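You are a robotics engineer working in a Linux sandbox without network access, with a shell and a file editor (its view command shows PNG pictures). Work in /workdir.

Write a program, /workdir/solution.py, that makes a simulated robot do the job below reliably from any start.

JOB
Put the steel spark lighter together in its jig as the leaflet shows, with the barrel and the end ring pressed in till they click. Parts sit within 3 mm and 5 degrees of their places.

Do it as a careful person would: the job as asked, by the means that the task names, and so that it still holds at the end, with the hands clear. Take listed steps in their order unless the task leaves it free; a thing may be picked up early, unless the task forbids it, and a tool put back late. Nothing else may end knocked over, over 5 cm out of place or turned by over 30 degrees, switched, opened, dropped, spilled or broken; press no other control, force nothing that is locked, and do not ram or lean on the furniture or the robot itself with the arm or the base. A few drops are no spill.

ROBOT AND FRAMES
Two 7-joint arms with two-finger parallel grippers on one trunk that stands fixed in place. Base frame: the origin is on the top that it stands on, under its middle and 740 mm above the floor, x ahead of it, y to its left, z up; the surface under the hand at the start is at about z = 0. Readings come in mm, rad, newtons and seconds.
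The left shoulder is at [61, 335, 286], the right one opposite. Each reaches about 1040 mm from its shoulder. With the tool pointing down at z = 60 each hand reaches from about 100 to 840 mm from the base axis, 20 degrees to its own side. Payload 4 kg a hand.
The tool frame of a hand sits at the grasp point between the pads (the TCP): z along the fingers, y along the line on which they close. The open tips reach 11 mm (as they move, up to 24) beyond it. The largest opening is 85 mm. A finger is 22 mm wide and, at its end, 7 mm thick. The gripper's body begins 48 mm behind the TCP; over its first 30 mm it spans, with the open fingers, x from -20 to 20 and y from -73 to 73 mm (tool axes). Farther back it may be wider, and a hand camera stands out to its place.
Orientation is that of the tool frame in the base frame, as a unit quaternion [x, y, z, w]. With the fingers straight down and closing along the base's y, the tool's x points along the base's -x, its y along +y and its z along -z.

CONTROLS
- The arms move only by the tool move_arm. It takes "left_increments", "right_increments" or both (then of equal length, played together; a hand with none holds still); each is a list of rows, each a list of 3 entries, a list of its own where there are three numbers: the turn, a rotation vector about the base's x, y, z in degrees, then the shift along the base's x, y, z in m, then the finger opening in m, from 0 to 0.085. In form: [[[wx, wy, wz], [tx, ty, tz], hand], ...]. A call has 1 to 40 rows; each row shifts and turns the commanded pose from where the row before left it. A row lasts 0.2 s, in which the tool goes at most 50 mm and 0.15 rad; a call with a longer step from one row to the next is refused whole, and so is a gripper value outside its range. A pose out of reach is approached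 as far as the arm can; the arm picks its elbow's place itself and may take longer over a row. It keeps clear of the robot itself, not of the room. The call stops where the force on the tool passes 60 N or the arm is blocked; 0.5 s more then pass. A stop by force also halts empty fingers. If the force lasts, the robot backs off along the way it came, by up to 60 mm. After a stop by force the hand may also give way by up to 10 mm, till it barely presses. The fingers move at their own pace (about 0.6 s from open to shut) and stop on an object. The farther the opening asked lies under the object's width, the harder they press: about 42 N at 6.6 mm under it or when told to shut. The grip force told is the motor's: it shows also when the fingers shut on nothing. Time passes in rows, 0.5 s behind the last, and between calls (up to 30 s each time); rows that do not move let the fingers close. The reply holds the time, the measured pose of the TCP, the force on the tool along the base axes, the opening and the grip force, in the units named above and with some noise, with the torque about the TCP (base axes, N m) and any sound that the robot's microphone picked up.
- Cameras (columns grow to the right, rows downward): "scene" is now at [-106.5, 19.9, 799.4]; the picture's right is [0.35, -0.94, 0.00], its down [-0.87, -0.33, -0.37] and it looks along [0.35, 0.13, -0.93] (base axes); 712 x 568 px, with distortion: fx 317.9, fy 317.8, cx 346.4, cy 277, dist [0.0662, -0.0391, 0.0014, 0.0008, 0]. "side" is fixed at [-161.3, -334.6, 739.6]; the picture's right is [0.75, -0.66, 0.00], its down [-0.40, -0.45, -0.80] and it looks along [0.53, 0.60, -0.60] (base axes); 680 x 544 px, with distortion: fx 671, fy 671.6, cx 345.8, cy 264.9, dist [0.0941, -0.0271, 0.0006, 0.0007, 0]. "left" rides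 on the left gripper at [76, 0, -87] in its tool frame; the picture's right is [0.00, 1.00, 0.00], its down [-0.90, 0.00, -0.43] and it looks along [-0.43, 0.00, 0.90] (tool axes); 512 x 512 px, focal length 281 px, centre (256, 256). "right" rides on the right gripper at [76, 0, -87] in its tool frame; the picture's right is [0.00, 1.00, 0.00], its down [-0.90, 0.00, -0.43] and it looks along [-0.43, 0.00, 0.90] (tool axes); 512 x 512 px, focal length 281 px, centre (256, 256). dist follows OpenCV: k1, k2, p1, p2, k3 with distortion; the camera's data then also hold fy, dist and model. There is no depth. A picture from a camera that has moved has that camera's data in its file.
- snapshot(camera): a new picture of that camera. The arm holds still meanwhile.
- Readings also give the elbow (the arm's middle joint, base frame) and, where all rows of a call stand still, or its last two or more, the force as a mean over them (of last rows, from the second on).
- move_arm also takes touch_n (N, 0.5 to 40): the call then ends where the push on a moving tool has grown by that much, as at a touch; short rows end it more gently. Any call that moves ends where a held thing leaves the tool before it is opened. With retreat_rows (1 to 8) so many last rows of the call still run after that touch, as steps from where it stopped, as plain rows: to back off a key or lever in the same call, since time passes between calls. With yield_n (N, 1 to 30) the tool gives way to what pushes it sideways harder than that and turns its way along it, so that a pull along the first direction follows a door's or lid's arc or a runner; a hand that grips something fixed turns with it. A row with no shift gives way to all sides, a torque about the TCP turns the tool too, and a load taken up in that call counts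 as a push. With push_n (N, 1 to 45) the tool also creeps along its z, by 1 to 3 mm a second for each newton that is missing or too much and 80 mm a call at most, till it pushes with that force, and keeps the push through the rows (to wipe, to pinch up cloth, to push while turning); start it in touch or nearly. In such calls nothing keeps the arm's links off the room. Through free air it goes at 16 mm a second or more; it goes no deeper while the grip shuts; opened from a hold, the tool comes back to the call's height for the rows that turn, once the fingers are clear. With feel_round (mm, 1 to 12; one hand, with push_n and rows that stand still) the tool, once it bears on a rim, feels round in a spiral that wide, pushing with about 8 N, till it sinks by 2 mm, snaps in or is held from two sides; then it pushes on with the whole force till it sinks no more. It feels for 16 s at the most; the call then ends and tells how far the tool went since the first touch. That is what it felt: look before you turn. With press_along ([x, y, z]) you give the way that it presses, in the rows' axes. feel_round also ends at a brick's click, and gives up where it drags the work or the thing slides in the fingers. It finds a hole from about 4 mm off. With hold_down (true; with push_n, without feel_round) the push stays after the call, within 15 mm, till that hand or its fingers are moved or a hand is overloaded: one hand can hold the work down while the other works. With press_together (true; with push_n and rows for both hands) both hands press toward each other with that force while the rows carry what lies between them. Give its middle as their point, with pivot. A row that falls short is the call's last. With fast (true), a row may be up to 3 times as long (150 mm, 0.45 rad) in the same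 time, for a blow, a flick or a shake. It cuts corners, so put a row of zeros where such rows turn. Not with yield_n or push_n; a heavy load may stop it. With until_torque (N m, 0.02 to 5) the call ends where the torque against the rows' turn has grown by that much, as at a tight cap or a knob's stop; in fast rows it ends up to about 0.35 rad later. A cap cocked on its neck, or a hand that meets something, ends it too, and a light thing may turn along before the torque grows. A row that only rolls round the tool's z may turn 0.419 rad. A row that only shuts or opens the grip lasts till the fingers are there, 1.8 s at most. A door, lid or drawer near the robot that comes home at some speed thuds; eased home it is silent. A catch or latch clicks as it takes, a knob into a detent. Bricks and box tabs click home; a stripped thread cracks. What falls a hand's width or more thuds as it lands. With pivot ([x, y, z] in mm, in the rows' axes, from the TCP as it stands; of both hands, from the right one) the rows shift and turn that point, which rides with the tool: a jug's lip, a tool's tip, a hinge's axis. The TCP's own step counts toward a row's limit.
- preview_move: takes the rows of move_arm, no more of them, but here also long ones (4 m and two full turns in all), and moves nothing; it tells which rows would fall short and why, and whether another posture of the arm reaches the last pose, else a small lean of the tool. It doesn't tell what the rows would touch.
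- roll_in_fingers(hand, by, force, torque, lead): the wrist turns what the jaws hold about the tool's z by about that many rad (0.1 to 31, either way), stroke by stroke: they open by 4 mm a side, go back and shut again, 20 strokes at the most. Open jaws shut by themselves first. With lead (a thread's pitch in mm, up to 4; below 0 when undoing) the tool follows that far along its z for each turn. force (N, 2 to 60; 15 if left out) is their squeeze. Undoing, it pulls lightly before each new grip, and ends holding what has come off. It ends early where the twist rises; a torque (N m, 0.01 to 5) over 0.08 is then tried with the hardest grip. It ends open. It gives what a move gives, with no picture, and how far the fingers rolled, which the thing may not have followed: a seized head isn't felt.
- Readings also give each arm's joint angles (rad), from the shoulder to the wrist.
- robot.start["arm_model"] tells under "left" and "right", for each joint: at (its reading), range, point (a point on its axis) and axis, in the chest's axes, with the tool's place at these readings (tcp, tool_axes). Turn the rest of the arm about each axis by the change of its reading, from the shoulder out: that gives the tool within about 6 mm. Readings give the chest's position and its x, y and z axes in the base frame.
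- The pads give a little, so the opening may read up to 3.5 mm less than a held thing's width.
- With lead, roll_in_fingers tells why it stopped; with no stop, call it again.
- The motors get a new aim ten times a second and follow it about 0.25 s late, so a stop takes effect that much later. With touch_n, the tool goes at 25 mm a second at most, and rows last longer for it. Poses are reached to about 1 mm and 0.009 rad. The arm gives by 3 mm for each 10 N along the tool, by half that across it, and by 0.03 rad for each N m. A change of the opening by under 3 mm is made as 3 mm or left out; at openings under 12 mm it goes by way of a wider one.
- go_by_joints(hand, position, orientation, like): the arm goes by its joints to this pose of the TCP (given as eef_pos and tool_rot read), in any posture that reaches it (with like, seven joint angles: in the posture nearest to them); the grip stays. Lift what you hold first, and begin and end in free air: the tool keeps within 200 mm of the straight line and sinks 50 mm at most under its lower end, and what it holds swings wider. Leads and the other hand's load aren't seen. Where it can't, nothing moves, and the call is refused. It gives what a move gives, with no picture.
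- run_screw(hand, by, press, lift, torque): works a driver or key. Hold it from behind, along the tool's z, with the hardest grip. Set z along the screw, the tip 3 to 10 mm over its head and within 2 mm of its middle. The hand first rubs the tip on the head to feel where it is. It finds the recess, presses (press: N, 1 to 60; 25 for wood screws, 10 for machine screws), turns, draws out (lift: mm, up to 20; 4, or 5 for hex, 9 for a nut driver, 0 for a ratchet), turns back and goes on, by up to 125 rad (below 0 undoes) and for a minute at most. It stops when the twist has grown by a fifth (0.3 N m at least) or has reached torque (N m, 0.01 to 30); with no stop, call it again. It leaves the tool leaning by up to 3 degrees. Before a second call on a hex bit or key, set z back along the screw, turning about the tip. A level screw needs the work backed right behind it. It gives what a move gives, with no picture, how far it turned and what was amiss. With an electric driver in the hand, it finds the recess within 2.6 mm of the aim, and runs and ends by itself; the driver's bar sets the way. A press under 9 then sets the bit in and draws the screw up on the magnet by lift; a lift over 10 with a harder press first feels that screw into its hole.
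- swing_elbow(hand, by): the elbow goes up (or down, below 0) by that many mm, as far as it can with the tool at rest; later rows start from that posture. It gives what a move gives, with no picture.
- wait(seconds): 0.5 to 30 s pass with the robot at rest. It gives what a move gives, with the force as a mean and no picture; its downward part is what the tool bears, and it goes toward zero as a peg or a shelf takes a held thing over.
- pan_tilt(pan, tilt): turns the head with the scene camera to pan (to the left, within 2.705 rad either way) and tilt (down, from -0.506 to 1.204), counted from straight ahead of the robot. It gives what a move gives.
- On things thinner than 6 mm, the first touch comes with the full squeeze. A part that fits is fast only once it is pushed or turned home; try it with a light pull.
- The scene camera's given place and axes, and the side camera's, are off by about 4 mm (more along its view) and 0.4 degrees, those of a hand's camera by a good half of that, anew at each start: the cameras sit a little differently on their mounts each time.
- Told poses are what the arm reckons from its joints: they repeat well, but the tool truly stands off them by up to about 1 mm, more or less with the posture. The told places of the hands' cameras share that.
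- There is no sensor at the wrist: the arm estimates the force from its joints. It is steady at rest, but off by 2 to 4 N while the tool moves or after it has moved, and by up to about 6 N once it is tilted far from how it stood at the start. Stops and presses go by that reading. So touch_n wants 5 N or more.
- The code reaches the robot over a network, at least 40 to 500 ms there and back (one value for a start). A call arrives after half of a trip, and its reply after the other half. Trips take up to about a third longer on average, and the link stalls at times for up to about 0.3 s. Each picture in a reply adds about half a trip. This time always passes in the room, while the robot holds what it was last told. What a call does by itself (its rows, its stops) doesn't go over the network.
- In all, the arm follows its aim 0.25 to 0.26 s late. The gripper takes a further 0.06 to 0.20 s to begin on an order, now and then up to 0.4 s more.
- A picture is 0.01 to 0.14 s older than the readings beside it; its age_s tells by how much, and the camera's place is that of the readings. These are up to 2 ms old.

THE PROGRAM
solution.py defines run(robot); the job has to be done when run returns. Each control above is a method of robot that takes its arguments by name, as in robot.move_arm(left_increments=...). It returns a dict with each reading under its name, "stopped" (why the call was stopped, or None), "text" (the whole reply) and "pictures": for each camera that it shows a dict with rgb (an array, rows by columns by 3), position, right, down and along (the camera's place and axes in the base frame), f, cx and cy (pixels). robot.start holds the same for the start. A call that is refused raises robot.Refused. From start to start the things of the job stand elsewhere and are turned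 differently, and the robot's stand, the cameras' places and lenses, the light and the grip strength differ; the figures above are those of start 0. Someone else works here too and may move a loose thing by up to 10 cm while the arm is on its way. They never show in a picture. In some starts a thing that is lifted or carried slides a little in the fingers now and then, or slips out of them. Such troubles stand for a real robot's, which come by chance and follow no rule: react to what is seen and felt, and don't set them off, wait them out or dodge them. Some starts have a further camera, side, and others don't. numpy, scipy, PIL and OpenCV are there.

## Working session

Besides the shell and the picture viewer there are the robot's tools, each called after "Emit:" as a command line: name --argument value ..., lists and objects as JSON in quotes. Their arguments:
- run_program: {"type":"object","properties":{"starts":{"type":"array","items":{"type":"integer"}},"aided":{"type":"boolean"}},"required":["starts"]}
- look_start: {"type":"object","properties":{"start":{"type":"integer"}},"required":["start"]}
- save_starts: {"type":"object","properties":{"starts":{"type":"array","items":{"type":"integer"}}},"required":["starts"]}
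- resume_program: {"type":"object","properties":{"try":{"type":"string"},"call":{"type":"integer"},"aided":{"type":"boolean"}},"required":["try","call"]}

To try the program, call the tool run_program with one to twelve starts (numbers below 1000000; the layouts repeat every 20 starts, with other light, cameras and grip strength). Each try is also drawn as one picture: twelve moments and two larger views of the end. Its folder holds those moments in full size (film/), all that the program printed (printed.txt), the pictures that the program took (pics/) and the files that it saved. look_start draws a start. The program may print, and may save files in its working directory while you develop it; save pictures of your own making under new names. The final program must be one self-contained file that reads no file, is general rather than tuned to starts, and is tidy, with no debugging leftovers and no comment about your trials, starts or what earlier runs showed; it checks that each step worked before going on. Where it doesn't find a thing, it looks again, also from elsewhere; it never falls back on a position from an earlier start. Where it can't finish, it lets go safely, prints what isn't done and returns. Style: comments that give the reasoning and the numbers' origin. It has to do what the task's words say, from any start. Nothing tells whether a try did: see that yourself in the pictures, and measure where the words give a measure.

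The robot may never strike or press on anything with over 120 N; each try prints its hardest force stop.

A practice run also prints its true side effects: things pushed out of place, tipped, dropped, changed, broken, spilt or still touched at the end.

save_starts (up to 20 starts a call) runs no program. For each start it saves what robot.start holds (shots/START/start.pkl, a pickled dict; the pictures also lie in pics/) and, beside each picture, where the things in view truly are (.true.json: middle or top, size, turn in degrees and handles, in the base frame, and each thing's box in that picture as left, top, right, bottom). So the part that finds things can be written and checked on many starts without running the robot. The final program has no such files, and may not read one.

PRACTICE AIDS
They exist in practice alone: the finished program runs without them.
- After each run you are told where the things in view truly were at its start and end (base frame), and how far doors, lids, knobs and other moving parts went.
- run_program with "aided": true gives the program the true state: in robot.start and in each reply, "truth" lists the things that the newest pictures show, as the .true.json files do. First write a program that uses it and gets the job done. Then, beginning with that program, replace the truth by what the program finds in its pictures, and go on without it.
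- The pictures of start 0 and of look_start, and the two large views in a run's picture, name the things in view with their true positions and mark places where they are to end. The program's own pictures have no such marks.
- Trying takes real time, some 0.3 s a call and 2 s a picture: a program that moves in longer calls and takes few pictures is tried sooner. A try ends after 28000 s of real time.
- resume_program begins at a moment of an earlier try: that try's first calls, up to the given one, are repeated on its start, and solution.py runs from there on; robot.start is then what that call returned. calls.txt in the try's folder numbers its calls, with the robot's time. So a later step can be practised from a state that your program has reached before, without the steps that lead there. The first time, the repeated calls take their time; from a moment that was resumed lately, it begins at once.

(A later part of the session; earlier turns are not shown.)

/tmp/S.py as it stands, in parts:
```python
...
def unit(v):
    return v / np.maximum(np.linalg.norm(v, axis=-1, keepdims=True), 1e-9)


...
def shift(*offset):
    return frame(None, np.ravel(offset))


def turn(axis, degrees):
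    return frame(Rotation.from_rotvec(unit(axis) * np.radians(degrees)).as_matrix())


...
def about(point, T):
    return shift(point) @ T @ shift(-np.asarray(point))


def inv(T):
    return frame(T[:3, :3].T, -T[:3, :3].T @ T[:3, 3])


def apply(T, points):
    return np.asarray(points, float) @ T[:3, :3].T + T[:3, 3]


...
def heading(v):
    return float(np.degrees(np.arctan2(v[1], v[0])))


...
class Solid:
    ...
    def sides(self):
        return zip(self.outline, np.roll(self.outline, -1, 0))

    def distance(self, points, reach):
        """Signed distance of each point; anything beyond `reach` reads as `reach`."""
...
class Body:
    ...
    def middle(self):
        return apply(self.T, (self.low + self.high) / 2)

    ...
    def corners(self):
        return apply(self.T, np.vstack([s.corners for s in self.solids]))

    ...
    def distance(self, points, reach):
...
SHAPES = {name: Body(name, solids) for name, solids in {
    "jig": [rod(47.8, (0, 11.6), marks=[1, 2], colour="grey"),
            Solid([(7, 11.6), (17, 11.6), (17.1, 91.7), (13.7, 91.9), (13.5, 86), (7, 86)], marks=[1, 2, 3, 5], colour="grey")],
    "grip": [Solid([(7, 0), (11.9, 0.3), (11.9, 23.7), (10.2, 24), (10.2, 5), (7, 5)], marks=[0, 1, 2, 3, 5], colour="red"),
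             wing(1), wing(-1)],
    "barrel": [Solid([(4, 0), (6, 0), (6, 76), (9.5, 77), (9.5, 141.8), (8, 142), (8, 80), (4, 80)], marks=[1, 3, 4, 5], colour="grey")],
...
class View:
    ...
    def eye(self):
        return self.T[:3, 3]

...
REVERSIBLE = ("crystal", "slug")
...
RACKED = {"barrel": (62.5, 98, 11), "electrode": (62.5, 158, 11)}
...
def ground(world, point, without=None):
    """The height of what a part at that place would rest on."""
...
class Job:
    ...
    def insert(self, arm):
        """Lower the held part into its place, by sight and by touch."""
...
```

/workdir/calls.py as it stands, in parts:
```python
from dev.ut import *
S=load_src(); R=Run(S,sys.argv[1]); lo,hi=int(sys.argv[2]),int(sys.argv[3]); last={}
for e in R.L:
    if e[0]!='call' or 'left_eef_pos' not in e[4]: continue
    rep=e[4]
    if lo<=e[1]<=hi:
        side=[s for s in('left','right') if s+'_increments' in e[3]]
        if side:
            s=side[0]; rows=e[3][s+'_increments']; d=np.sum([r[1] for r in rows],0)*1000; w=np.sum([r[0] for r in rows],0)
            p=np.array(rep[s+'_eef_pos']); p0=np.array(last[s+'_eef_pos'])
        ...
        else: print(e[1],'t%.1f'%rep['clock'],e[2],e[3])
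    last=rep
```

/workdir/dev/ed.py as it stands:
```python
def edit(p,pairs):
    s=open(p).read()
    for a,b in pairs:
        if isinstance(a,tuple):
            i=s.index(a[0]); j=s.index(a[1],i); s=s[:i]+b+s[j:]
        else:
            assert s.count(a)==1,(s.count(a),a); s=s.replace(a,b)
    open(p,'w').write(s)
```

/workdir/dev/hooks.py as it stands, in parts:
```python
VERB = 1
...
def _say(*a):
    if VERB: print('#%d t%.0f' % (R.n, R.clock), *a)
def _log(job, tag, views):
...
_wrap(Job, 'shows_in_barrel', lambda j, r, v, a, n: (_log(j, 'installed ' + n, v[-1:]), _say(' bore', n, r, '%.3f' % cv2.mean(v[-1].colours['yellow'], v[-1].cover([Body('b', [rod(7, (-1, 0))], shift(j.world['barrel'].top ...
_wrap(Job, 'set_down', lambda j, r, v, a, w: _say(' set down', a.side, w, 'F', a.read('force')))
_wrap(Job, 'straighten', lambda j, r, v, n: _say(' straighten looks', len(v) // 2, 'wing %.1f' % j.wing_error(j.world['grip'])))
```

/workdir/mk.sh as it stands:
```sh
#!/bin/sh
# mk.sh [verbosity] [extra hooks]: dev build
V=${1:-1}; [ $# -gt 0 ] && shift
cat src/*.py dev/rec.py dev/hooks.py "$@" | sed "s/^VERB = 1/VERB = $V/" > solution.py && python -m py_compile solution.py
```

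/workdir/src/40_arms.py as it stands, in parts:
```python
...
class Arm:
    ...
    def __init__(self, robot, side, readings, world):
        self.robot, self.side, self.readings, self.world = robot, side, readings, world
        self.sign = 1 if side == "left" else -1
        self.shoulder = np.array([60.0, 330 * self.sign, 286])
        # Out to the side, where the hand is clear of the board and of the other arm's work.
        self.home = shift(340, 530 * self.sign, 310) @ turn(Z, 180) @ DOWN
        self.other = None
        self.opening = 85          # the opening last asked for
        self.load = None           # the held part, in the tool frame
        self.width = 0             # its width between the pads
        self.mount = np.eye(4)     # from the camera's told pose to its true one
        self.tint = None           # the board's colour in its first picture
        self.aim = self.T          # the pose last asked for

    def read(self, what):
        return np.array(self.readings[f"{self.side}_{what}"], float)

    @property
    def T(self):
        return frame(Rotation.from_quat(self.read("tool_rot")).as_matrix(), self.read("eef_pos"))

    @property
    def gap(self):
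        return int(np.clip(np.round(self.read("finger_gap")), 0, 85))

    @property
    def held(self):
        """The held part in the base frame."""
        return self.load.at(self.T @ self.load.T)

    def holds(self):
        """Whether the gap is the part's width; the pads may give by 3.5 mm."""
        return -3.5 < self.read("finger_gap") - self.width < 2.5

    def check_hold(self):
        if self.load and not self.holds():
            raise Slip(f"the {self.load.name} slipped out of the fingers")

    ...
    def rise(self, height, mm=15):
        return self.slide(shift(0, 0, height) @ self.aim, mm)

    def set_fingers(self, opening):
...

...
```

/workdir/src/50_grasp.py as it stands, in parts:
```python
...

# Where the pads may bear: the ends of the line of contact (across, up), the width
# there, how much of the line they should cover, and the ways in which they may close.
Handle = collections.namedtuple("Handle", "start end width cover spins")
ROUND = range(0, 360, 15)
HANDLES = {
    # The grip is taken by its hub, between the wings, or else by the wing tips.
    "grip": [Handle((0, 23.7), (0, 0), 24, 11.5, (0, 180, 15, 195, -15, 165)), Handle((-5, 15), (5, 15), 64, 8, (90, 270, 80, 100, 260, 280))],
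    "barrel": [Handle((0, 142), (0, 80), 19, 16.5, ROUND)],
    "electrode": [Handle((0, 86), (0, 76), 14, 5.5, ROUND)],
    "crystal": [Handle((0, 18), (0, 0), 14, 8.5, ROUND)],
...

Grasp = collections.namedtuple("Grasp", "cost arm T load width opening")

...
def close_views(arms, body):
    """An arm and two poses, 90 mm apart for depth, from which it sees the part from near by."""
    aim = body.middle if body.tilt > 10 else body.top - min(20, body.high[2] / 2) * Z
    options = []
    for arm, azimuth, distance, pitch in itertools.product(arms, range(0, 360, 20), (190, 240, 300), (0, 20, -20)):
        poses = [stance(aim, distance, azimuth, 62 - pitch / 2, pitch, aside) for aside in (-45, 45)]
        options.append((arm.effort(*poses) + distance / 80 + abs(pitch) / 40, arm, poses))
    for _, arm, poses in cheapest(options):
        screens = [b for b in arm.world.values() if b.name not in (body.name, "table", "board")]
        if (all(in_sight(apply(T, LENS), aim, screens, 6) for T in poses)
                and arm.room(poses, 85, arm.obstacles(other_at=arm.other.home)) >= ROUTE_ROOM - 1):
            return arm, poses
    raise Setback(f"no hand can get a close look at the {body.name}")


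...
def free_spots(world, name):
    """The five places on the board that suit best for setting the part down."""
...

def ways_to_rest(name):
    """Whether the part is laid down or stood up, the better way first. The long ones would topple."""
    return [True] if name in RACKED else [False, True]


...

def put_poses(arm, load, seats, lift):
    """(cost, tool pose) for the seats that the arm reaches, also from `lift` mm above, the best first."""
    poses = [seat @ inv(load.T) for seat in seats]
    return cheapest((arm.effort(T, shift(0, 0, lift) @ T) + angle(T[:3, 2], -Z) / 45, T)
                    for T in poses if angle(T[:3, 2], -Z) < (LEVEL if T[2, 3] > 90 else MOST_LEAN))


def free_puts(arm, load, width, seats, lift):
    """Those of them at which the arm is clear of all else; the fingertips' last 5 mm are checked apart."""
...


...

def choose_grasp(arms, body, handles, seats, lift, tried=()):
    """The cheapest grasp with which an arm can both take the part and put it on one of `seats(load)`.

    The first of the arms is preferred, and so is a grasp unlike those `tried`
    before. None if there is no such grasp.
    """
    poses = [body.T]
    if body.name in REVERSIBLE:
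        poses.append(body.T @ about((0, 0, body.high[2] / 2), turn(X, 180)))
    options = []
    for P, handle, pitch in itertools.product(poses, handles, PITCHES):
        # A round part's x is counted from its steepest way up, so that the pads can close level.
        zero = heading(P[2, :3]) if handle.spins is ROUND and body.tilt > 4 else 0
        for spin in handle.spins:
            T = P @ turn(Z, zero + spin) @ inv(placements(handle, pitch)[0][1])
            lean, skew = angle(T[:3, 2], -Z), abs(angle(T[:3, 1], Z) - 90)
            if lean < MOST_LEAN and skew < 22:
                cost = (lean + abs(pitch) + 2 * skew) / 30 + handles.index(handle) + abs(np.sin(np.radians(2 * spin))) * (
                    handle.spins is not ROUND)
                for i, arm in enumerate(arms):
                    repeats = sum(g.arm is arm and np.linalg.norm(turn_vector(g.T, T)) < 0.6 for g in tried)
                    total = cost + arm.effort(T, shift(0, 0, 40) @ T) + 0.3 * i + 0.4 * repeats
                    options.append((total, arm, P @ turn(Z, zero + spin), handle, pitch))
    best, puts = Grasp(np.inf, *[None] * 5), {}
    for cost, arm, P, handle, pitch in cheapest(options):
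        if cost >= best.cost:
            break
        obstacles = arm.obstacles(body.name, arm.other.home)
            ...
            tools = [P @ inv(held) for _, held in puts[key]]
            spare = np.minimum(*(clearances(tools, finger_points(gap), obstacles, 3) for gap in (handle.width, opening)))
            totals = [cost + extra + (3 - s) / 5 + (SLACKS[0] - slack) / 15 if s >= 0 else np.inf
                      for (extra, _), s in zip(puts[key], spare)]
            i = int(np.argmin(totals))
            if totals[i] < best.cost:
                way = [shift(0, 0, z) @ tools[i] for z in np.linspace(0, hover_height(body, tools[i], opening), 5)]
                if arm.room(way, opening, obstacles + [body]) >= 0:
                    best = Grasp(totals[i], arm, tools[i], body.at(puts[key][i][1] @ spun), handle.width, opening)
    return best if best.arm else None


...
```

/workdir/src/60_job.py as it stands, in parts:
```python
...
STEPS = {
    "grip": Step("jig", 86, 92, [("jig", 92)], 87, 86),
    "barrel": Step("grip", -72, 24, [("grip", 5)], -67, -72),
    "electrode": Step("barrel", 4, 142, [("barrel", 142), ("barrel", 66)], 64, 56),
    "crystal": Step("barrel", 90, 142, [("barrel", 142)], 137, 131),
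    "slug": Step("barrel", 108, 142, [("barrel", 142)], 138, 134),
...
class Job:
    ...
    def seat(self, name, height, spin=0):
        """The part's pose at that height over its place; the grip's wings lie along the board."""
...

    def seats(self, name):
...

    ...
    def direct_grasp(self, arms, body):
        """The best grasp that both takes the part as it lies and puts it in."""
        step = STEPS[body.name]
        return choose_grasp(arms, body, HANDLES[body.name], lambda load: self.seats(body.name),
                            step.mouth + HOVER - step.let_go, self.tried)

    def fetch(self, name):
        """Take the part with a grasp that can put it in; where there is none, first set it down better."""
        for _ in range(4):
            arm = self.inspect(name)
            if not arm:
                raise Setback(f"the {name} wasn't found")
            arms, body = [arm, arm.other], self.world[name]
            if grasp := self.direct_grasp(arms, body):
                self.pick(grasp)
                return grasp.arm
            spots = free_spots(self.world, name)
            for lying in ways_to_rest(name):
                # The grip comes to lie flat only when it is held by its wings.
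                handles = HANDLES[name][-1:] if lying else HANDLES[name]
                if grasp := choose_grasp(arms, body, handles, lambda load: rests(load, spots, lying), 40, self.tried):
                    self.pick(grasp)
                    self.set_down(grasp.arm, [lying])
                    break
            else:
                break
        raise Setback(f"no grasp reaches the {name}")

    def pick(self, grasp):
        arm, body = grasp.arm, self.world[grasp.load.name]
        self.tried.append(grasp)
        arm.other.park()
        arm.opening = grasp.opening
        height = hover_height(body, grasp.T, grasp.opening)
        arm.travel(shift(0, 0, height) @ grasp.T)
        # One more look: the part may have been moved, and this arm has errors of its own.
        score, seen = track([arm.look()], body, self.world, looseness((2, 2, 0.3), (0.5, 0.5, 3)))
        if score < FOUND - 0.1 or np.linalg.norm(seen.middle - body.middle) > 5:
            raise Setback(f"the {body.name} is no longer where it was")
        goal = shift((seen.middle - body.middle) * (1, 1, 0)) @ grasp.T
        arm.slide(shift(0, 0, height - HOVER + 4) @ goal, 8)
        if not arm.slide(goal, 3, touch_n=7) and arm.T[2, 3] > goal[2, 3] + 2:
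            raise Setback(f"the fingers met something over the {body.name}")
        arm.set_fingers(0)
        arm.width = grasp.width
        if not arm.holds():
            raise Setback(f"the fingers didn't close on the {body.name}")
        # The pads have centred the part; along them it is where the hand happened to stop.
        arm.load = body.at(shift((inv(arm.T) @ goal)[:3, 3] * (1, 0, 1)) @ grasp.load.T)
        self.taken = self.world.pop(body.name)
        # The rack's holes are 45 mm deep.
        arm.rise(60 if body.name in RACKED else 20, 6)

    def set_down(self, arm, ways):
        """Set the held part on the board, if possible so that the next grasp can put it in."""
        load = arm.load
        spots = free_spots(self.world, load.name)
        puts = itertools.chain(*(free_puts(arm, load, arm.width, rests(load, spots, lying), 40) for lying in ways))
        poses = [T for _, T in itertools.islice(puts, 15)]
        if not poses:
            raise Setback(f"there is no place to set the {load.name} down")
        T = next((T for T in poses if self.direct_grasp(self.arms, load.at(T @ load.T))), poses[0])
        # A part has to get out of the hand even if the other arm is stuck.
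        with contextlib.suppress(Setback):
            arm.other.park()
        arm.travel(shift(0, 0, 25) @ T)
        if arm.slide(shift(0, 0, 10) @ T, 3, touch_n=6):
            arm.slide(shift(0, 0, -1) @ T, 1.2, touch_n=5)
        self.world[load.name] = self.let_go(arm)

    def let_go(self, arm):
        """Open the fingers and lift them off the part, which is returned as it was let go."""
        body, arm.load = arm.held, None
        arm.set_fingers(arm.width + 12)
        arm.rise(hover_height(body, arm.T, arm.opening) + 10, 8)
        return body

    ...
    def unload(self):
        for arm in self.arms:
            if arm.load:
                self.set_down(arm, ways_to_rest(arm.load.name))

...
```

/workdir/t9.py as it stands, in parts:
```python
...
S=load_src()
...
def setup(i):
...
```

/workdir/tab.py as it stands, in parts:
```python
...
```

```bash
cd /workdir; python - <<'E'
import sys; sys.path.insert(0,'dev')
from ed import edit
edit('dev/hooks.py',[("    if VERB: print('#%d t%.0f' % (R.n, R.clock), *a)","    with open('trace.txt', 'a') as f: _print('#%d t%.0f' % (R.n, R.clock), *a, file=f)\n_print = print\ndef print(*a):\n    _print(*a); _say(*a)")])
E
./mk.sh 2; echo ok
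```

```text
ok
```

Emit:
run_program --starts '[102,104]' --aided true

```text
start 102: the program ran to its end; ended at 638 s after 332 calls; force stops 0; side effects: none; picture: runs/032_start102/film.png
truly, at the start (base frame, mm): finger grip middle [218.0, 72.0, 23.0], turned -31.0 degrees; long electrode middle [367.0, 278.0, 54.0], turned -90.0 degrees; piezo crystal middle [243.0, -33.0, 20.0], turned 150.0 degrees; striker slug middle [436.0, 93.0, 7.0], turned -175.0 degrees; push plunger middle [421.0, 137.0, 37.0], turned -18.0 degrees; steel barrel middle [367.0, 218.0, 82.0], turned -90.0 degrees; end ring middle [199.0, -38.0, 17.0], turned -175.0 degrees; spark lighter leaflet middle [569.0, 106.0, 133.0], turned -91.0 degrees; upright jig middle [315.0, 120.0, 57.0], turned -90.0 degrees; spark lighter board middle [305.0, 120.0, 28.0], turned -90.0 degrees
truly, at the end (base frame, mm): finger grip middle [316.0, 120.0, 109.0], turned -90.0 degrees; long electrode middle [315.0, 120.0, 72.0], turned -120.0 degrees; piezo crystal middle [316.0, 120.0, 124.0], turned 170.0 degrees; striker slug middle [315.0, 120.0, 140.0], turned 74.0 degrees; push plunger middle [315.0, 120.0, 173.0], turned -47.0 degrees; steel barrel middle [316.0, 120.0, 96.0], turned -135.0 degrees; end ring middle [316.0, 120.0, 165.0], turned -161.0 degrees
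   #311 t=612 ['stopped in row 3 (left hand): the held thing left the tool; the commanded pose is now the measured one']
The lighter is put together, and the barrel and the ring have clicked.
END t=638 calls=332 cpu=76

start 104: the program ran to its end; ended at 763 s after 353 calls; force stops 0; side effects: none; picture: runs/032_start104/film.png
truly, at the start (base frame, mm): finger grip middle [376.0, 187.0, 23.0], turned -42.0 degrees; long electrode middle [368.0, 128.0, 54.0], turned -90.0 degrees; piezo crystal middle [229.0, 20.0, 20.0], turned -58.0 degrees; striker slug middle [441.0, -114.0, 7.0], turned 52.0 degrees; push plunger middle [381.0, -274.0, 37.0], turned 60.0 degrees; steel barrel middle [367.0, 68.0, 82.0], turned -90.0 degrees; end ring middle [259.0, -288.0, 17.0], turned -146.0 degrees; spark lighter leaflet middle [567.0, -14.0, 133.0], turned -90.0 degrees; upright jig middle [315.0, -30.0, 57.0], turned -90.0 degrees; spark lighter board middle [305.0, -30.0, 28.0], turned -90.0 degrees
truly, at the end (base frame, mm): finger grip middle [316.0, -31.0, 109.0], turned -90.0 degrees; long electrode middle [316.0, -31.0, 72.0], turned -118.0 degrees; piezo crystal middle [316.0, -30.0, 124.0], turned -76.0 degrees; striker slug middle [315.0, -31.0, 140.0], turned -177.0 degrees; push plunger middle [316.0, -31.0, 173.0], turned 106.0 degrees; steel barrel middle [316.0, -31.0, 96.0], turned -58.0 degrees; end ring middle [316.0, -31.0, 165.0], turned -133.0 degrees
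Setback with the slug: the slug is no longer where it was.
   #332 t=732 ['stopped in row 3 (left hand): the held thing left the tool; the commanded pose is now the measured one']
The lighter is put together, and the barrel and the ring have clicked.
END t=762 calls=353 cpu=77
```

Emit:
run_program --starts '[105,116]' --aided true

```text
start 105: the program ran to its end; ended at 618 s after 328 calls; force stops 0; side effects: none; picture: runs/033_start105/film.png
truly, at the start (base frame, mm): finger grip middle [239.0, 2.0, 23.0], turned -89.0 degrees; long electrode middle [368.0, 178.0, 54.0], turned -90.0 degrees; piezo crystal middle [212.0, -56.0, 20.0], turned -30.0 degrees; striker slug middle [436.0, -208.0, 7.0], turned 137.0 degrees; push plunger middle [302.0, -152.0, 37.0], turned 121.0 degrees; steel barrel middle [367.0, 118.0, 82.0], turned -90.0 degrees; end ring middle [212.0, 64.0, 17.0], turned -114.0 degrees; spark lighter leaflet middle [544.0, 38.0, 133.0], turned -90.0 degrees; upright jig middle [315.0, 20.0, 57.0], turned -90.0 degrees; spark lighter board middle [305.0, 20.0, 28.0], turned -90.0 degrees
truly, at the end (base frame, mm): finger grip middle [315.0, 21.0, 109.0], turned -90.0 degrees; long electrode middle [315.0, 20.0, 72.0], turned -124.0 degrees; piezo crystal middle [315.0, 21.0, 124.0], turned 16.0 degrees; striker slug middle [315.0, 21.0, 140.0], turned -100.0 degrees; push plunger middle [314.0, 20.0, 173.0], turned 164.0 degrees; steel barrel middle [315.0, 21.0, 96.0], turned -76.0 degrees; end ring middle [315.0, 21.0, 165.0], turned -132.0 degrees
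   #300 t=581 ['stopped in row 8 (right hand): the held thing left the tool; the commanded pose is now the measured one']
The lighter is put together, and the barrel and the ring have clicked.
END t=618 calls=328 cpu=77

start 116: the program ran to its end; ended at 731 s after 341 calls; force stops 0; side effects: none; picture: runs/033_start116/film.png
truly, at the start (base frame, mm): finger grip middle [253.0, 220.0, 23.0], turned 12.0 degrees; long electrode middle [417.0, 228.0, 54.0], turned -90.0 degrees; piezo crystal middle [334.0, 227.0, 20.0], turned 52.0 degrees; striker slug middle [457.0, 64.0, 18.0], turned -84.0 degrees; push plunger middle [437.0, 8.0, 37.0], turned -18.0 degrees; steel barrel middle [417.0, 168.0, 82.0], turned -90.0 degrees; end ring middle [220.0, -153.0, 6.0], turned -42.0 degrees; upright jig middle [365.0, 70.0, 57.0], turned -90.0 degrees; spark lighter board middle [355.0, 70.0, 28.0], turned -90.0 degrees; spark lighter leaflet middle [602.0, 90.0, 133.0], turned -93.0 degrees
truly, at the end (base frame, mm): finger grip middle [365.0, 70.0, 109.0], turned 89.0 degrees; long electrode middle [365.0, 70.0, 72.0], turned -104.0 degrees; piezo crystal middle [365.0, 70.0, 124.0], turned 47.0 degrees; striker slug middle [365.0, 71.0, 140.0], turned -59.0 degrees; push plunger middle [366.0, 70.0, 173.0], turned 12.0 degrees; steel barrel middle [365.0, 70.0, 96.0], turned -123.0 degrees; end ring middle [365.0, 70.0, 165.0], turned -102.0 degrees
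   #88 t=205 ['stopped in row 13 (left hand): the held thing left the tool; the commanded pose is now the measured one']
Setback with the barrel: the barrel slipped out of the fingers.
The lighter is put together, and the barrel and the ring have clicked.
END t=731 calls=341 cpu=81
```

Emit:
run_program --starts '[118,119]' --aided true

```text
start 118: the program ran to its end; ended at 831 s after 333 calls; force stops 0; side effects: none; picture: runs/034_start118/film.png
truly, at the start (base frame, mm): finger grip middle [411.0, 218.0, 23.0], turned 20.0 degrees; long electrode middle [368.0, 128.0, 54.0], turned -90.0 degrees; piezo crystal middle [248.0, -213.0, 20.0], turned -21.0 degrees; striker slug middle [446.0, -181.0, 7.0], turned -43.0 degrees; push plunger middle [385.0, -257.0, 37.0], turned -152.0 degrees; steel barrel middle [367.0, 68.0, 82.0], turned -90.0 degrees; end ring middle [266.0, 77.0, 17.0], turned -20.0 degrees; spark lighter leaflet middle [565.0, -30.0, 133.0], turned -90.0 degrees; upright jig middle [315.0, -30.0, 57.0], turned -90.0 degrees; spark lighter board middle [305.0, -30.0, 28.0], turned -90.0 degrees
truly, at the end (base frame, mm): finger grip middle [315.0, -30.0, 109.0], turned 90.0 degrees; long electrode middle [315.0, -30.0, 72.0], turned -83.0 degrees; piezo crystal middle [315.0, -30.0, 124.0], turned -14.0 degrees; striker slug middle [460.0, -133.0, 7.0], turned 26.0 degrees; push plunger middle [385.0, -257.0, 37.0], turned -152.0 degrees; steel barrel middle [315.0, -30.0, 96.0], turned -60.0 degrees; end ring middle [266.0, 77.0, 17.0], turned -20.0 degrees
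   #207 t=471 ['heard: thud', 'stopped in row 8 (left hand): the held thing left the tool; the commanded pose is now the measured one']
Setback with the slug: the slug slipped out of the fingers.
Setback with the slug: no grasp reaches the slug.
Setback with the slug: no grasp reaches the slug.
Setback with the slug: no grasp reaches the slug.
Setback with the slug: no grasp reaches the slug.
Setback with the slug: no grasp reaches the slug.
Setback with the slug: no grasp reaches the slug.
Setback with the slug: no grasp reaches the slug.
Not done: the slug couldn't be put in its place. Not in the jig: slug, plunger, ring.
END t=831 calls=333 cpu=127

start 119: the program ran to its end; ended at 577 s after 310 calls; force stops 0; side effects: none; picture: runs/034_start119/film.png
truly, at the start (base frame, mm): finger grip middle [276.0, 55.0, 23.0], turned 106.0 degrees; long electrode middle [418.0, 178.0, 54.0], turned -90.0 degrees; piezo crystal middle [310.0, -255.0, 20.0], turned -139.0 degrees; striker slug middle [341.0, -123.0, 18.0], turned 99.0 degrees; push plunger middle [374.0, -75.0, 37.0], turned -84.0 degrees; steel barrel middle [417.0, 118.0, 82.0], turned -90.0 degrees; end ring middle [219.0, 211.0, 6.0], turned -124.0 degrees; spark lighter leaflet middle [610.0, 89.0, 133.0], turned -92.0 degrees; upright jig middle [365.0, 20.0, 57.0], turned -90.0 degrees; spark lighter board middle [355.0, 20.0, 28.0], turned -90.0 degrees
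truly, at the end (base frame, mm): finger grip middle [365.0, 20.0, 109.0], turned 89.0 degrees; piezo crystal middle [365.0, 21.0, 124.0], turned -136.0 degrees; striker slug middle [365.0, 21.0, 140.0], turned 105.0 degrees; push plunger middle [366.0, 20.0, 173.0], turned -39.0 degrees; steel barrel middle [365.0, 20.0, 96.0], turned -77.0 degrees; end ring middle [365.0, 20.0, 165.0], turned -70.0 degrees
The lighter is put together, and the barrel and the ring have clicked.
END t=577 calls=310 cpu=78
```

```bash
cd /workdir; export OMP_NUM_THREADS=1; grep -v "  sight" runs/034_start118/trace.txt | tail -28 | cut -c1-160; python sc.py 034_start118 inspect 208 260; grep -A12 "gate ('plunger" runs/033_start105/trace.txt | cut -c1-170;  python calls.py runs/033_start105 294 304 2>&1 | cut -c1-190
```

```text
#193 t439  bore crystal True 0.552
#200 t454 inspect slug left [ 445. -181.    8.] tilt 0 e[-0.8  0.4  0.7]/0
#206 t468  pick left cost 0.5 lean 0 pitch 0 gap 14.1
#207 t471    #207 t=471 ['heard: thud', 'stopped in row 8 (left hand): the held thing left the tool; the commanded pose is now the measured one']
#207 t471 Setback with the slug: the slug slipped out of the fingers.
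#216 t492 survey 2 missing []
#225 t516 inspect slug left [ 459. -133.    7.] tilt 93 e[-0.6 -0.   0.1]/90
#225 t516 Setback with the slug: no grasp reaches the slug.
#234 t544 survey 2 missing []
#241 t564 inspect slug left [ 459. -133.    7.] tilt 92 e[-0.7  0.  -0. ]/90
#241 t564 Setback with the slug: no grasp reaches the slug.
#250 t591 survey 2 missing []
#257 t609 inspect slug left [ 459. -133.    7.] tilt 87 e[-0.6  0.2  0.1]/90
#257 t609 Setback with the slug: no grasp reaches the slug.
#266 t635 survey 2 missing []
#274 t658 inspect slug left [ 459. -133.    7.] tilt 93 e[-0.5  0.1  0.1]/90
#274 t658 Setback with the slug: no grasp reaches the slug.
#283 t685 survey 2 missing []
#291 t708 inspect slug left [ 459. -133.    7.] tilt 91 e[-0.7  0.1 -0. ]/90
#291 t708 Setback with the slug: no grasp reaches the slug.
#300 t735 survey 2 missing []
#308 t758 inspect slug left [ 459. -133.    7.] tilt 87 e[-0.8  0.1  0.1]/90
#308 t758 Setback with the slug: no grasp reaches the slug.
#317 t785 survey 2 missing []
#325 t805 inspect slug left [ 459. -133.    7.] tilt 87 e[-0.7  0.1  0.2]/90
#325 t805 Setback with the slug: no grasp reaches the slug.
#325 t805 Not done: the slug couldn't be put in its place. Not in the jig: slug, plunger, ring.
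#333 t831 END t=831 calls=333 cpu=127
#286 t556  gate ('plunger', 168) True h 161.6 F [-1.5  1.3  0.3] looks 1
#289 t558  sight ring h 149.2 off [ 0.2  -0.51] tilt 0.3 wing 1.8 sup [0.62 0.58 0.66 0.56 0.58] e[-0.4  0.6  1.3]/0
#291 t563  gate ('barrel', 142) True h 135.4 F [-0.4  1.   3.9] looks 1
#295 t567  sight ring h 136.7 off [0.05 0.28] tilt 0.6 wing 2.2 sup [0.6  0.56 0.59 0.61 0.7 ] e[-0.8  0.5  1.6]/0
#300 t581    #300 t=581 ['stopped in row 8 (right hand): the held thing left the tool; the commanded pose is now the measured one']
#303 t584  sight ring h 135.7 off [0.13 0.41] tilt 0.7 wing 2.6 sup [0.61 0.56 0.58 0.63 0.65] e[-0.4  0.9  1.6]/0
#303 t584  press ring ['heard: snap']
#305 t584  sight grip h 87.4 off [0.27 0.73] tilt 0.5 wing 2.5 sup [0.61 0.57 0.64 0.66 0.56] e[-0.5  0.9  1.2]/0
#313 t598  sight grip h 87.2 off [-0.51  0.56] tilt 0.6 wing -0.2 sup [0.61 0.62 0.62 0.65 0.56] e[-0.7  0.2  1.1]/0
#313 t598  straighten looks 2 wing -0.2
#315 t598  sight grip h 87.1 off [-0.56  0.36] tilt 0.7 wing -0.2 sup [0.61 0.59 0.61 0.66 0.56] e[-0.7  0.3  1. ]/0
#317 t598  sight barrel h -71.7 off [-0.47 -1.04] tilt 0.1 wing -0.2 sup [0.61 0.56 0.6  0.66 0.6 ] e[-1.1 -0.6  1.2]/0
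#319 t598  sight plunger h 122.4 off [0.59 2.44] tilt 2.1 wing -0.2 sup [0.61 0.56 0.6  0.66 0.61] e[0.3 2.  0.8]/0
296 t569.9 r 7 ask [-0.53  0.2   6.11] w [ 0.1 -0.4 -0.1] err [-0.47  0.2   0.09] p [313.6  20.3 232.8] F [0.0, -0.4, -0.4] gap 14.5 {} 
297 t573.2 r 14 ask [  0.17   0.03 -30.73] w [ 0.  0. -0.] err [ 0.23 -0.13 -0.57] p [314.   20.2 201.5] F [1.1, 0.6, 2.8] gap 14.5 {'touch_n': 6} 
298 t576.0 r 12 ask [ 0.07  0.06 -9.87] w [ 0.  0. -0.] err [0.23 0.24 5.27] p [314.3  20.5 196.9] F [-0.3, 1.2, 2.5] gap 14.5 {'touch_n': 6} STOP
299 t579.0 r 12 ask [0. 0. 0.] w [0. 0. 0.] err [ 2.3  2.2 -1.7] p [316.6  22.7 195.2] F [-4.9, -5.8, 45.3] gap 13.9 {'push_n': 45} 
300 t580.9 r 8 ask [ 0.  0. 30.] w [-0. -0.  0.] err [ -3.   -2.6 -25.2] p [313.6  20.1 200. ] F [-0.6, 1.2, -0.3] gap 15.1 {} STOP
301 t583.5 r 10 ask [ 0.67  0.33 52.73] w [-0.1  0.1 -0.1] err [ 0.83 -0.43  0.17] p [315.1  20.  252.9] F [-0.9, 0.0, -0.3] gap 36.0 {} 
```

View /workdir/a.png

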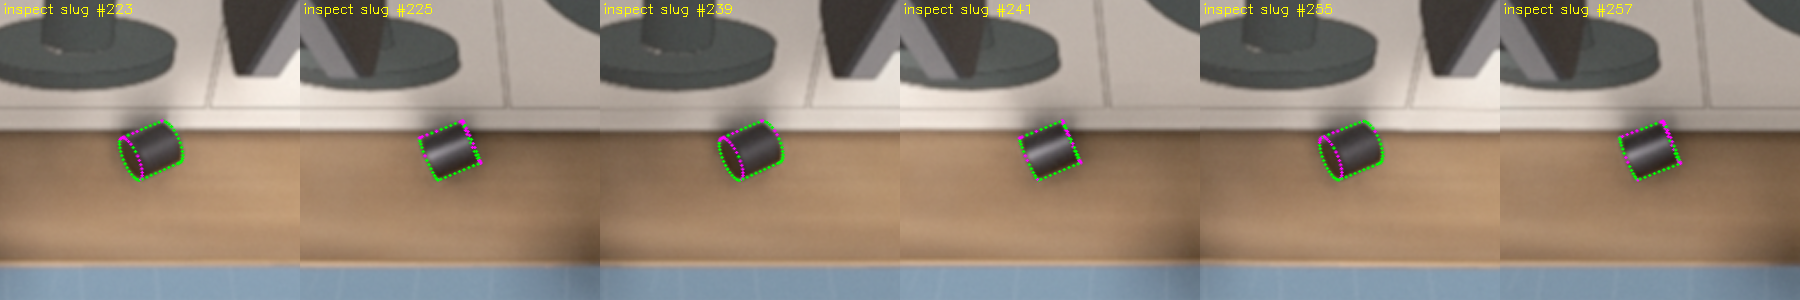

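```bash
cd /workdir; export OMP_NUM_THREADS=1; python - <<'E'
from dev.ut import *
import pickle,os
for f in sorted(glob.glob('runs/0[123]*/log.pkl')):
    try: L=pickle.load(open(f,'rb'))
    except Exception as x: continue
    C=[e for e in L if e[0]=='call' and 'left_eef_pos' in e[4]]
    for i,e in enumerate(C):
        t=e[4]['text']
        if 'held thing left' in t:
            s='left' if 'left_increments' in e[3] else 'right'
            if C[i-1][3].get('push_n'): continue
            j=i
            while j>0 and not (s+'_increments' in C[j][3] and len(C[j][3][s+'_increments'])==3 and C[j][3][s+'_increments'][0][2]==0): j-=1
            p0=np.array(C[j][4][s+'_eef_pos']); p=np.array(e[4][s+'_eef_pos'])
            print(f[5:17],e[1],s,'width',C[j][4][s+'_finger_gap'],'since pick %.1f s'%(e[4]['clock']-C[j][4]['clock']),'moved',(p-p0).round(0),'thud' in t)
E
cat t9.py | head -30
```

```text
011_start14/ 44 left width 24.2 since pick 4.4 s moved [-0.  0. 98.] False
013_start29/ 239 right width 10.8 since pick 4.2 s moved [  0.   0. 122.] False
017_start67/ 194 right width 10.8 since pick 2.2 s moved [-0. -0. 20.] False
017_start67/ 348 right width 10.8 since pick 2.1 s moved [-1.  0. 20.] False
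017_start67/ 472 left width 10.8 since pick 5.3 s moved [-0. -1. 25.] False
017_start67/ 526 right width 10.8 since pick 4.0 s moved [ 0. -0. 70.] False
026_start130 139 left width 14.1 since pick 29.5 s moved [ -53. -158.  162.] False
027_start126 63 right width 24.0 since pick 3.4 s moved [-0.  0. 55.] False
031_start110 84 right width 18.5 since pick 2.6 s moved [-0.  0. 38.] False
031_start110 103 right width 18.9 since pick 2.0 s moved [-1.  0. 29.] False
033_start116 88 left width 18.8 since pick 3.1 s moved [ 0. -0. 59.] False
034_start118 207 left width 14.1 since pick 4.8 s moved [-3.  4. 98.] True
from dev.ut import *
import time,sys
S=load_src()
from tab import truth
from multiprocessing import Pool
KEY={'finger grip':'grip','long electrode':'electrode','piezo crystal':'crystal','striker slug':'slug','push plunger':'plunger','steel barrel':'barrel','end ring':'ring'}
class Rb: pass
def setup(i):
    t=truth(i); r=Rb(); r.start=pickle.load(open(f'shots/{i}/start.pkl','rb')); J=S.Job(r); w=J.world
    j=np.array(t['upright jig']['centre'])*[1,1,0]
    w['jig']=S.SHAPES['jig'].at(S.shift(j+[0,0,11])); w['board']=S.SHAPES['board'].at(S.shift(j-[10,0,0]))
    o=t['spark lighter leaflet']; w['leaflet']=S.SHAPES['leaflet'].at(S.shift(np.array(o['centre'])*[1,1,0])@S.turn(S.Z,o['yaw']+90)@S.shift(-96.5,0,0)); w['wall']=S.SHAPES['wall'].at(w['leaflet'].T)
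    for k,n in KEY.items():
        o=t[k]; c=np.array(o['centre'],float); R=S.turn(S.Z,o['yaw']); sh=S.SHAPES[n]
        if o['tilt']>5 and o['tilt']<175:
            if n=='plunger': R=S.turn(S.Y,o['tilt'])
            if n=='grip': R=S.turn(S.Z,o['yaw'])@S.turn(S.X,-90)@S.turn(S.Z,-11)
            if n=='ring':
                d=c-w['board'].foot; h=(0 if d[0]>0 else 180) if abs(d[0])>110 else (90 if d[1]>0 else 270)
                R=S.turn(S.Z,h)@S.turn(S.Y,o['tilt'])
        w[n]=sh.at(S.shift(c)@R@S.shift(0,0,-sh.high[2]/2))
    if i in(1,3,7,10): n='grip' if i<4 else 'plunger'; w[n].T=pickle.load(open(f'/tmp/pose{i}.pkl','rb')); w[n].T[2,3]-=w[n].corners[:,2].min()
    return J
def job(i):
    J=setup(i); w=J.world; out=f'{i}:'
    for n,st in S.STEPS.items():
        t=time.time(); b=w[n]
        try: arm,P=S.close_views(J.arms,b)
        except S.Setback as e: out+=f'\n   {n} NOVIEW'; arm=J.arms[0]
        t1=time.time()
```

```bash
cd /workdir; export OMP_NUM_THREADS=1; cp -r src /tmp/src_before_pinch; python - <<'E'
import sys; sys.path.insert(0,'dev')
from ed import edit
edit('src/50_grasp.py', [
(("# Where the pads may bear","ROUND = range"),
'''# Where the pads may bear: the ends of the line of contact (across, up), the width there, how much
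# of the line they should cover, the ways in which they may close, and how much less the gap may read.
Handle = collections.namedtuple("Handle", "start end width cover spins give", defaults=[3.5])
'''),
('''    "grip": [Handle((0, 23.7), (0, 0), 24, 11.5, (0, 180, 15, 195, -15, 165)), Handle((-5, 15), (5, 15), 64, 8, (90, 270, 80, 100, 260, 280))],
''','''    "grip": [Handle((0, 23.7), (0, 0), 24, 11.5, (0, 180, 15, 195, -15, 165)),
             Handle((-5, 15), (5, 15), 64, 8, (90, 270, 80, 100, 260, 280))],
'''),
('"cost arm T load width opening"','"cost arm T load handle opening"'),
(("def ways_to_rest(name):","def put_poses"),
'''def lying(load):
    """The attitudes in which the held part lies with the pads at its sides."""
    return [turn(load.T[1, :3] * (1, 1, 0), tilt) for tilt in (90, -90)]


def standing(load):
    return [np.eye(4)]


def rests(load, spots, way):
    """Poses of the held part on those spots, in the attitudes `way(load)`."""
    for spot, T, spin in itertools.product(spots, way(load), range(0, 360, 30)):
        body = load.at(turn(Z, spin) @ T)
        yield shift(spot - (*body.middle[:2], body.corners[:, 2].min())) @ body.T


def ways_to_move(body):
    """(handles, their frames, way to rest) for setting the part down elsewhere, the better ways first."""
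    # The grip comes to lie flat only when it is held by its wings. The long parts would topple if they stood.
    yield HANDLES[body.name][-1:], frames(body), lying
    if body.name not in RACKED:
        yield HANDLES[body.name], frames(body), standing
    # A part that has rolled against an edge leaves no room for a finger behind it. It is pinched from
    # wherever there is room, by its ends or corner to corner, and may then turn to a narrower hold.
    level = shift(body.middle) @ turn(Z, heading(body.axis))
    skin, pinches = apply(inv(level), body.skin(2)), []
    for spin in range(0, 180, 15):
        x, y, _ = apply(turn(Z, -spin), skin).T
        width = int(np.ceil(2 * np.abs(y[np.abs(x) < 11]).max()))
        if width < 80:
            pinches.append(Handle((-6, 0), (6, 0), width, 10, (spin, spin + 180), width - 5))
    yield pinches, [level], lambda load: [body.T]


def frames(body):
    """The part's pose, and the pose end for end if that makes no difference."""
    return [body.T, body.T @ about((0, 0, body.high[2] / 2), turn(X, 180))][:1 + (body.name in REVERSIBLE)]


'''),
(("def choose_grasp(","    options = []\n    for P, handle"),
'''def choose_grasp(arms, body, handles, poses, seats, lift, tried):
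    """The cheapest grasp with which an arm can both take the part and put it on one of `seats(load)`.

    The handles are given in the frames `poses`. The first of the arms is preferred,
    and so is a grasp unlike those `tried` before. None if there is no such grasp.
    """
'''),
(("                cost = (lean + abs(pitch) + 2 * skew)","                for i, arm in enumerate(arms)"),
'''                aslant = 0 if handle.spins is ROUND else abs(np.sin(np.radians(2 * spin)))
                cost = (lean + abs(pitch) + 2 * skew) / 30 + aslant + handle.width / 40
'''),
("body.at(puts[key][i][1] @ spun), handle.width, opening)","body.at(puts[key][i][1] @ spun), handle, opening)"),
])
edit('src/40_arms.py', [
("        self.width = 0             # its width between the pads\n","        self.handle = None         # where the pads bear on it\n"),
(("    def holds(self):","    def check_hold"),'''    @property
    def width(self):
        return self.handle.width

    def holds(self):
        """Whether the gap is about the part's width."""
        return -self.handle.give < self.read("finger_gap") - self.width < 2.5

'''),
])
edit('src/60_job.py', [
("        return choose_grasp(arms, body, HANDLES[body.name], lambda load: self.seats(body.name),","        return choose_grasp(arms, body, HANDLES[body.name], frames(body), lambda load: self.seats(body.name),"),
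(("            for lying in ways_to_rest(name):","                    break\n            else:"),
'''            for handles, poses, way in ways_to_move(body):
                if grasp := choose_grasp(arms, body, handles, poses, lambda load: rests(load, spots, way), 40, self.tried):
                    self.pick(grasp)
                    self.set_down(grasp.arm, [way])
'''),
("        arm.width = grasp.width\n","        arm.handle = grasp.handle\n"),
("rests(load, spots, lying), 40) for lying in ways))","rests(load, spots, way), 40) for way in ways))"),
("                self.set_down(arm, ways_to_rest(arm.load.name))","                self.set_down(arm, [way for _, _, way in ways_to_move(self.taken)])"),
("        arm.set_fingers(arm.width + 12)\n        arm.rise(hover","        arm.set_fingers(min(arm.width + 12, 85))\n        arm.rise(hover"),
])
E
sed -i "s/_say(' set down', a.side, w, 'F'/_say(' set down', a.side, [x.__name__ for x in w], 'F'/" dev/hooks.py
cat > t29.py <<'E'
"""random drop poses: t29.py seed n [names]"""
from t9 import *
import itertools,os
def dropped(J,n,rng):
    w=J.world; b=w[n]; sh=S.SHAPES[n]
    others=[o for k,o in w.items() if k not in (n,'table')]
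    for _ in range(200):
        mode=rng.choice(['lie','lie','lie','stand','flip'] if n not in S.RACKED else ['lie'])
        if mode=='flip' and n not in('ring','grip'): continue
        h=rng.uniform(0,360); R=S.turn(S.Z,h)@{'lie':S.turn(S.X,90),'stand':np.eye(4),'flip':S.turn(S.X,180)}[mode]
        p=b.middle+np.r_[rng.normal(0,25,2),0]
        def at(p):
            o=sh.at(R); g=S.ground(w,p); return sh.at(S.shift(p[0]-o.middle[0],p[1]-o.middle[1],g-o.corners[:,2].min())@R)
        def hit(o): sk=o.skin(3); return min(q.distance(sk,1).min() for q in others)<-0.05
        o=at(p)
        if hit(o) or o.middle[2]>45: continue
        if mode=='lie':
            d=S.unit(np.cross(o.axis,S.Z))
            for k in range(int(rng.uniform(0,80))):
                o2=at(o.middle+d)
                if hit(o2) or o2.middle[2]>o.middle[2]+1:
                    if o2.middle[2]<o.middle[2]-1:
                        o2=at(o.middle+d*16)
                        if not hit(o2): o=o2; continue
                    break
                o=o2
        return o,mode
def job(a):
    seed,n=a; rng=np.random.default_rng(seed); i=int(rng.choice([k for k in range(20) if k not in (1,3,7,10)])); J=setup(i); w=J.world
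    for m,st in S.STEPS.items():
        if m==n: break
        w.pop(m)
        if m not in S.HIDDEN: w[m]=S.SHAPES[m].at(J.seat(m,st.seat))
    b,mode=dropped(J,n,rng); w[n]=b; t=time.time(); A=J.arms
    l=S.apply(S.inv(w['leaflet'].T),b.middle)[0]; q=S.apply(S.inv(w['board'].T),b.middle)
    out=f'{seed} L{i} {n} {mode} h{S.heading(b.axis)%180:.0f} board {q.round(0)} leaf {l:.0f}:'
    for rnd in range(4):
        b=w[n]
        if J.direct_grasp(A,b): out+=' direct'; break
        sp=S.free_spots(w,n)
        for H,P,way in S.ways_to_move(b):
            g=S.choose_grasp(A,b,H,P,lambda l:S.rests(l,sp,way),40,[])
            if g: break
        if not g: out+=' NONE'; break
        out+=f' {way.__name__}({g.cost:.1f},w{g.handle.width})'; del w[n]
        Ts=[T for c,T in itertools.islice(S.free_puts(g.arm,g.load,g.handle.width,S.rests(g.load,sp,way),40),15)]
        T=next((T for T in Ts if J.direct_grasp(A,g.load.at(T@g.load.T))),Ts[0]); w[n]=g.load.at(T@g.load.T)
    else: out+=' LOOP'
    return out+f' t{time.time()-t:.0f}'
if __name__=='__main__':
    s0,n=map(int,sys.argv[1:3]); names=sys.argv[3:] or list(S.STEPS)
    for o in Pool(2).imap(job,[(s0+k,names[k%len(names)]) for k in range(n)]): print(o,flush=True)
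E
ls /tmp/pose*.pkl; tail -3 t9.py; timeout 560 python t29.py 0 70 > /tmp/drop1.txt 2>&1; grep -c . /tmp/drop1.txt; grep -v ": direct" /tmp/drop1.txt
```

```text
/tmp/pose1.pkl
/tmp/pose10.pkl
/tmp/pose3.pkl
/tmp/pose7.pkl
    return out
if __name__=='__main__':
    for o in Pool(2).map(job,list(map(int,sys.argv[1:]))): print(o)
70
1 L11 barrel lie h85 board [144.  25.   9.] leaf -14: NONE t27
2 L17 electrode lie h63 board [107. 121.  18.] leaf -54: <lambda>(3.6,w65) direct t15
5 L14 plunger lie h96 board [114. -47.  18.] leaf -29: <lambda>(2.4,w53) direct t21
9 L9 electrode lie h85 board [119. 155.  18.] leaf -20: <lambda>(6.6,w65) direct t27
11 L4 slug lie h64 board [130. -75.   7.] leaf -36: <lambda>(2.7,w19) direct t21
12 L13 plunger lie h71 board [  84. -201.   18.] leaf -79: <lambda>(2.1,w53) direct t14
13 L18 ring flip h38 board [-15. 109.  17.] leaf -179: <lambda>(1.7,w25) <lambda>(1.2,w25) <lambda>(1.2,w25) <lambda>(1.2,w25) LOOP t18
17 L15 crystal lie h111 board [-130.  -88.    7.] leaf -274: <lambda>(3.9,w21) direct t21
20 L18 ring lie h76 board [ 27. 107.  23.] leaf -137: <lambda>(2.6,w13) direct t20
22 L16 barrel lie h59 board [118.  99.  20.] leaf -36: <lambda>(3.7,w47) direct t11
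23 L0 electrode lie h174 board [ 50. 187.  18.] leaf -114: <lambda>(4.9,w65) direct t9
28 L14 grip flip h49 board [ -72. -145.   23.] leaf -213: lying(14.0,w64) direct t2
29 L18 barrel lie h80 board [  2. 156.  20.] leaf -161: <lambda>(3.3,w75) direct t12
30 L2 electrode lie h28 board [ 63. 194.  18.] leaf -108: lying(5.3,w14) direct t2
32 L18 slug lie h116 board [ 156. -127.    7.] leaf -8: <lambda>(4.6,w19) direct t23
35 L2 grip lie h75 board [-58. -30.  23.] leaf -225: lying(7.8,w64) direct t4
37 L4 electrode lie h113 board [ 77. 195.  18.] leaf -88: <lambda>(1.9,w21) direct t6
41 L14 ring flip h6 board [-77.  69.  17.] leaf -222: <lambda>(2.0,w25) <lambda>(2.5,w25) <lambda>(2.5,w25) <lambda>(2.4,w25) LOOP t21
43 L12 barrel lie h103 board [119.  75.  20.] leaf -51: <lambda>(1.9,w34) direct t12
44 L14 electrode lie h3 board [ 71. 185.  18.] leaf -76: lying(7.3,w14) direct t3
49 L0 grip lie h124 board [  0. 191.  23.] leaf -163: lying(6.4,w64) direct t1
50 L16 barrel lie h101 board [120. 110.  20.] leaf -35: <lambda>(4.5,w75) direct t21
51 L9 electrode lie h85 board [120. 133.  18.] leaf -21: NONE t23
53 L16 slug lie h150 board [144.  41.   7.] leaf -7: <lambda>(5.0,w19) direct t28
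55 L19 ring flip h43 board [-144.  227.    6.] leaf -307: <lambda>(2.4,w25) <lambda>(1.5,w25) <lambda>(1.4,w25) <lambda>(1.4,w25) LOOP t13
57 L2 barrel lie h79 board [120. 128.  20.] leaf -50: <lambda>(4.2,w75) direct t14
58 L12 electrode lie h47 board [-39. 169.  18.] leaf -209: lying(3.9,w14) direct t1
60 L4 slug lie h100 board [ 129. -120.    7.] leaf -37: <lambda>(2.8,w14) direct t14
63 L11 grip lie h87 board [-168. -197.   12.] leaf -326: lying(5.4,w64) direct t1
64 L12 barrel lie h114 board [34. 85. 20.] leaf -136: <lambda>(3.2,w75) direct t10
65 L4 electrode lie h97 board [116. 121.  18.] leaf -50: <lambda>(3.3,w65) direct t11
67 L16 slug lie h136 board [ 66. -49.  18.] leaf -80: lying(4.2,w14) direct t4
69 L0 ring flip h24 board [-16.  63.  17.] leaf -179: <lambda>(2.9,w25) <lambda>(2.4,w25) <lambda>(2.5,w25) <lambda>(2.5,w25) LOOP t21
```

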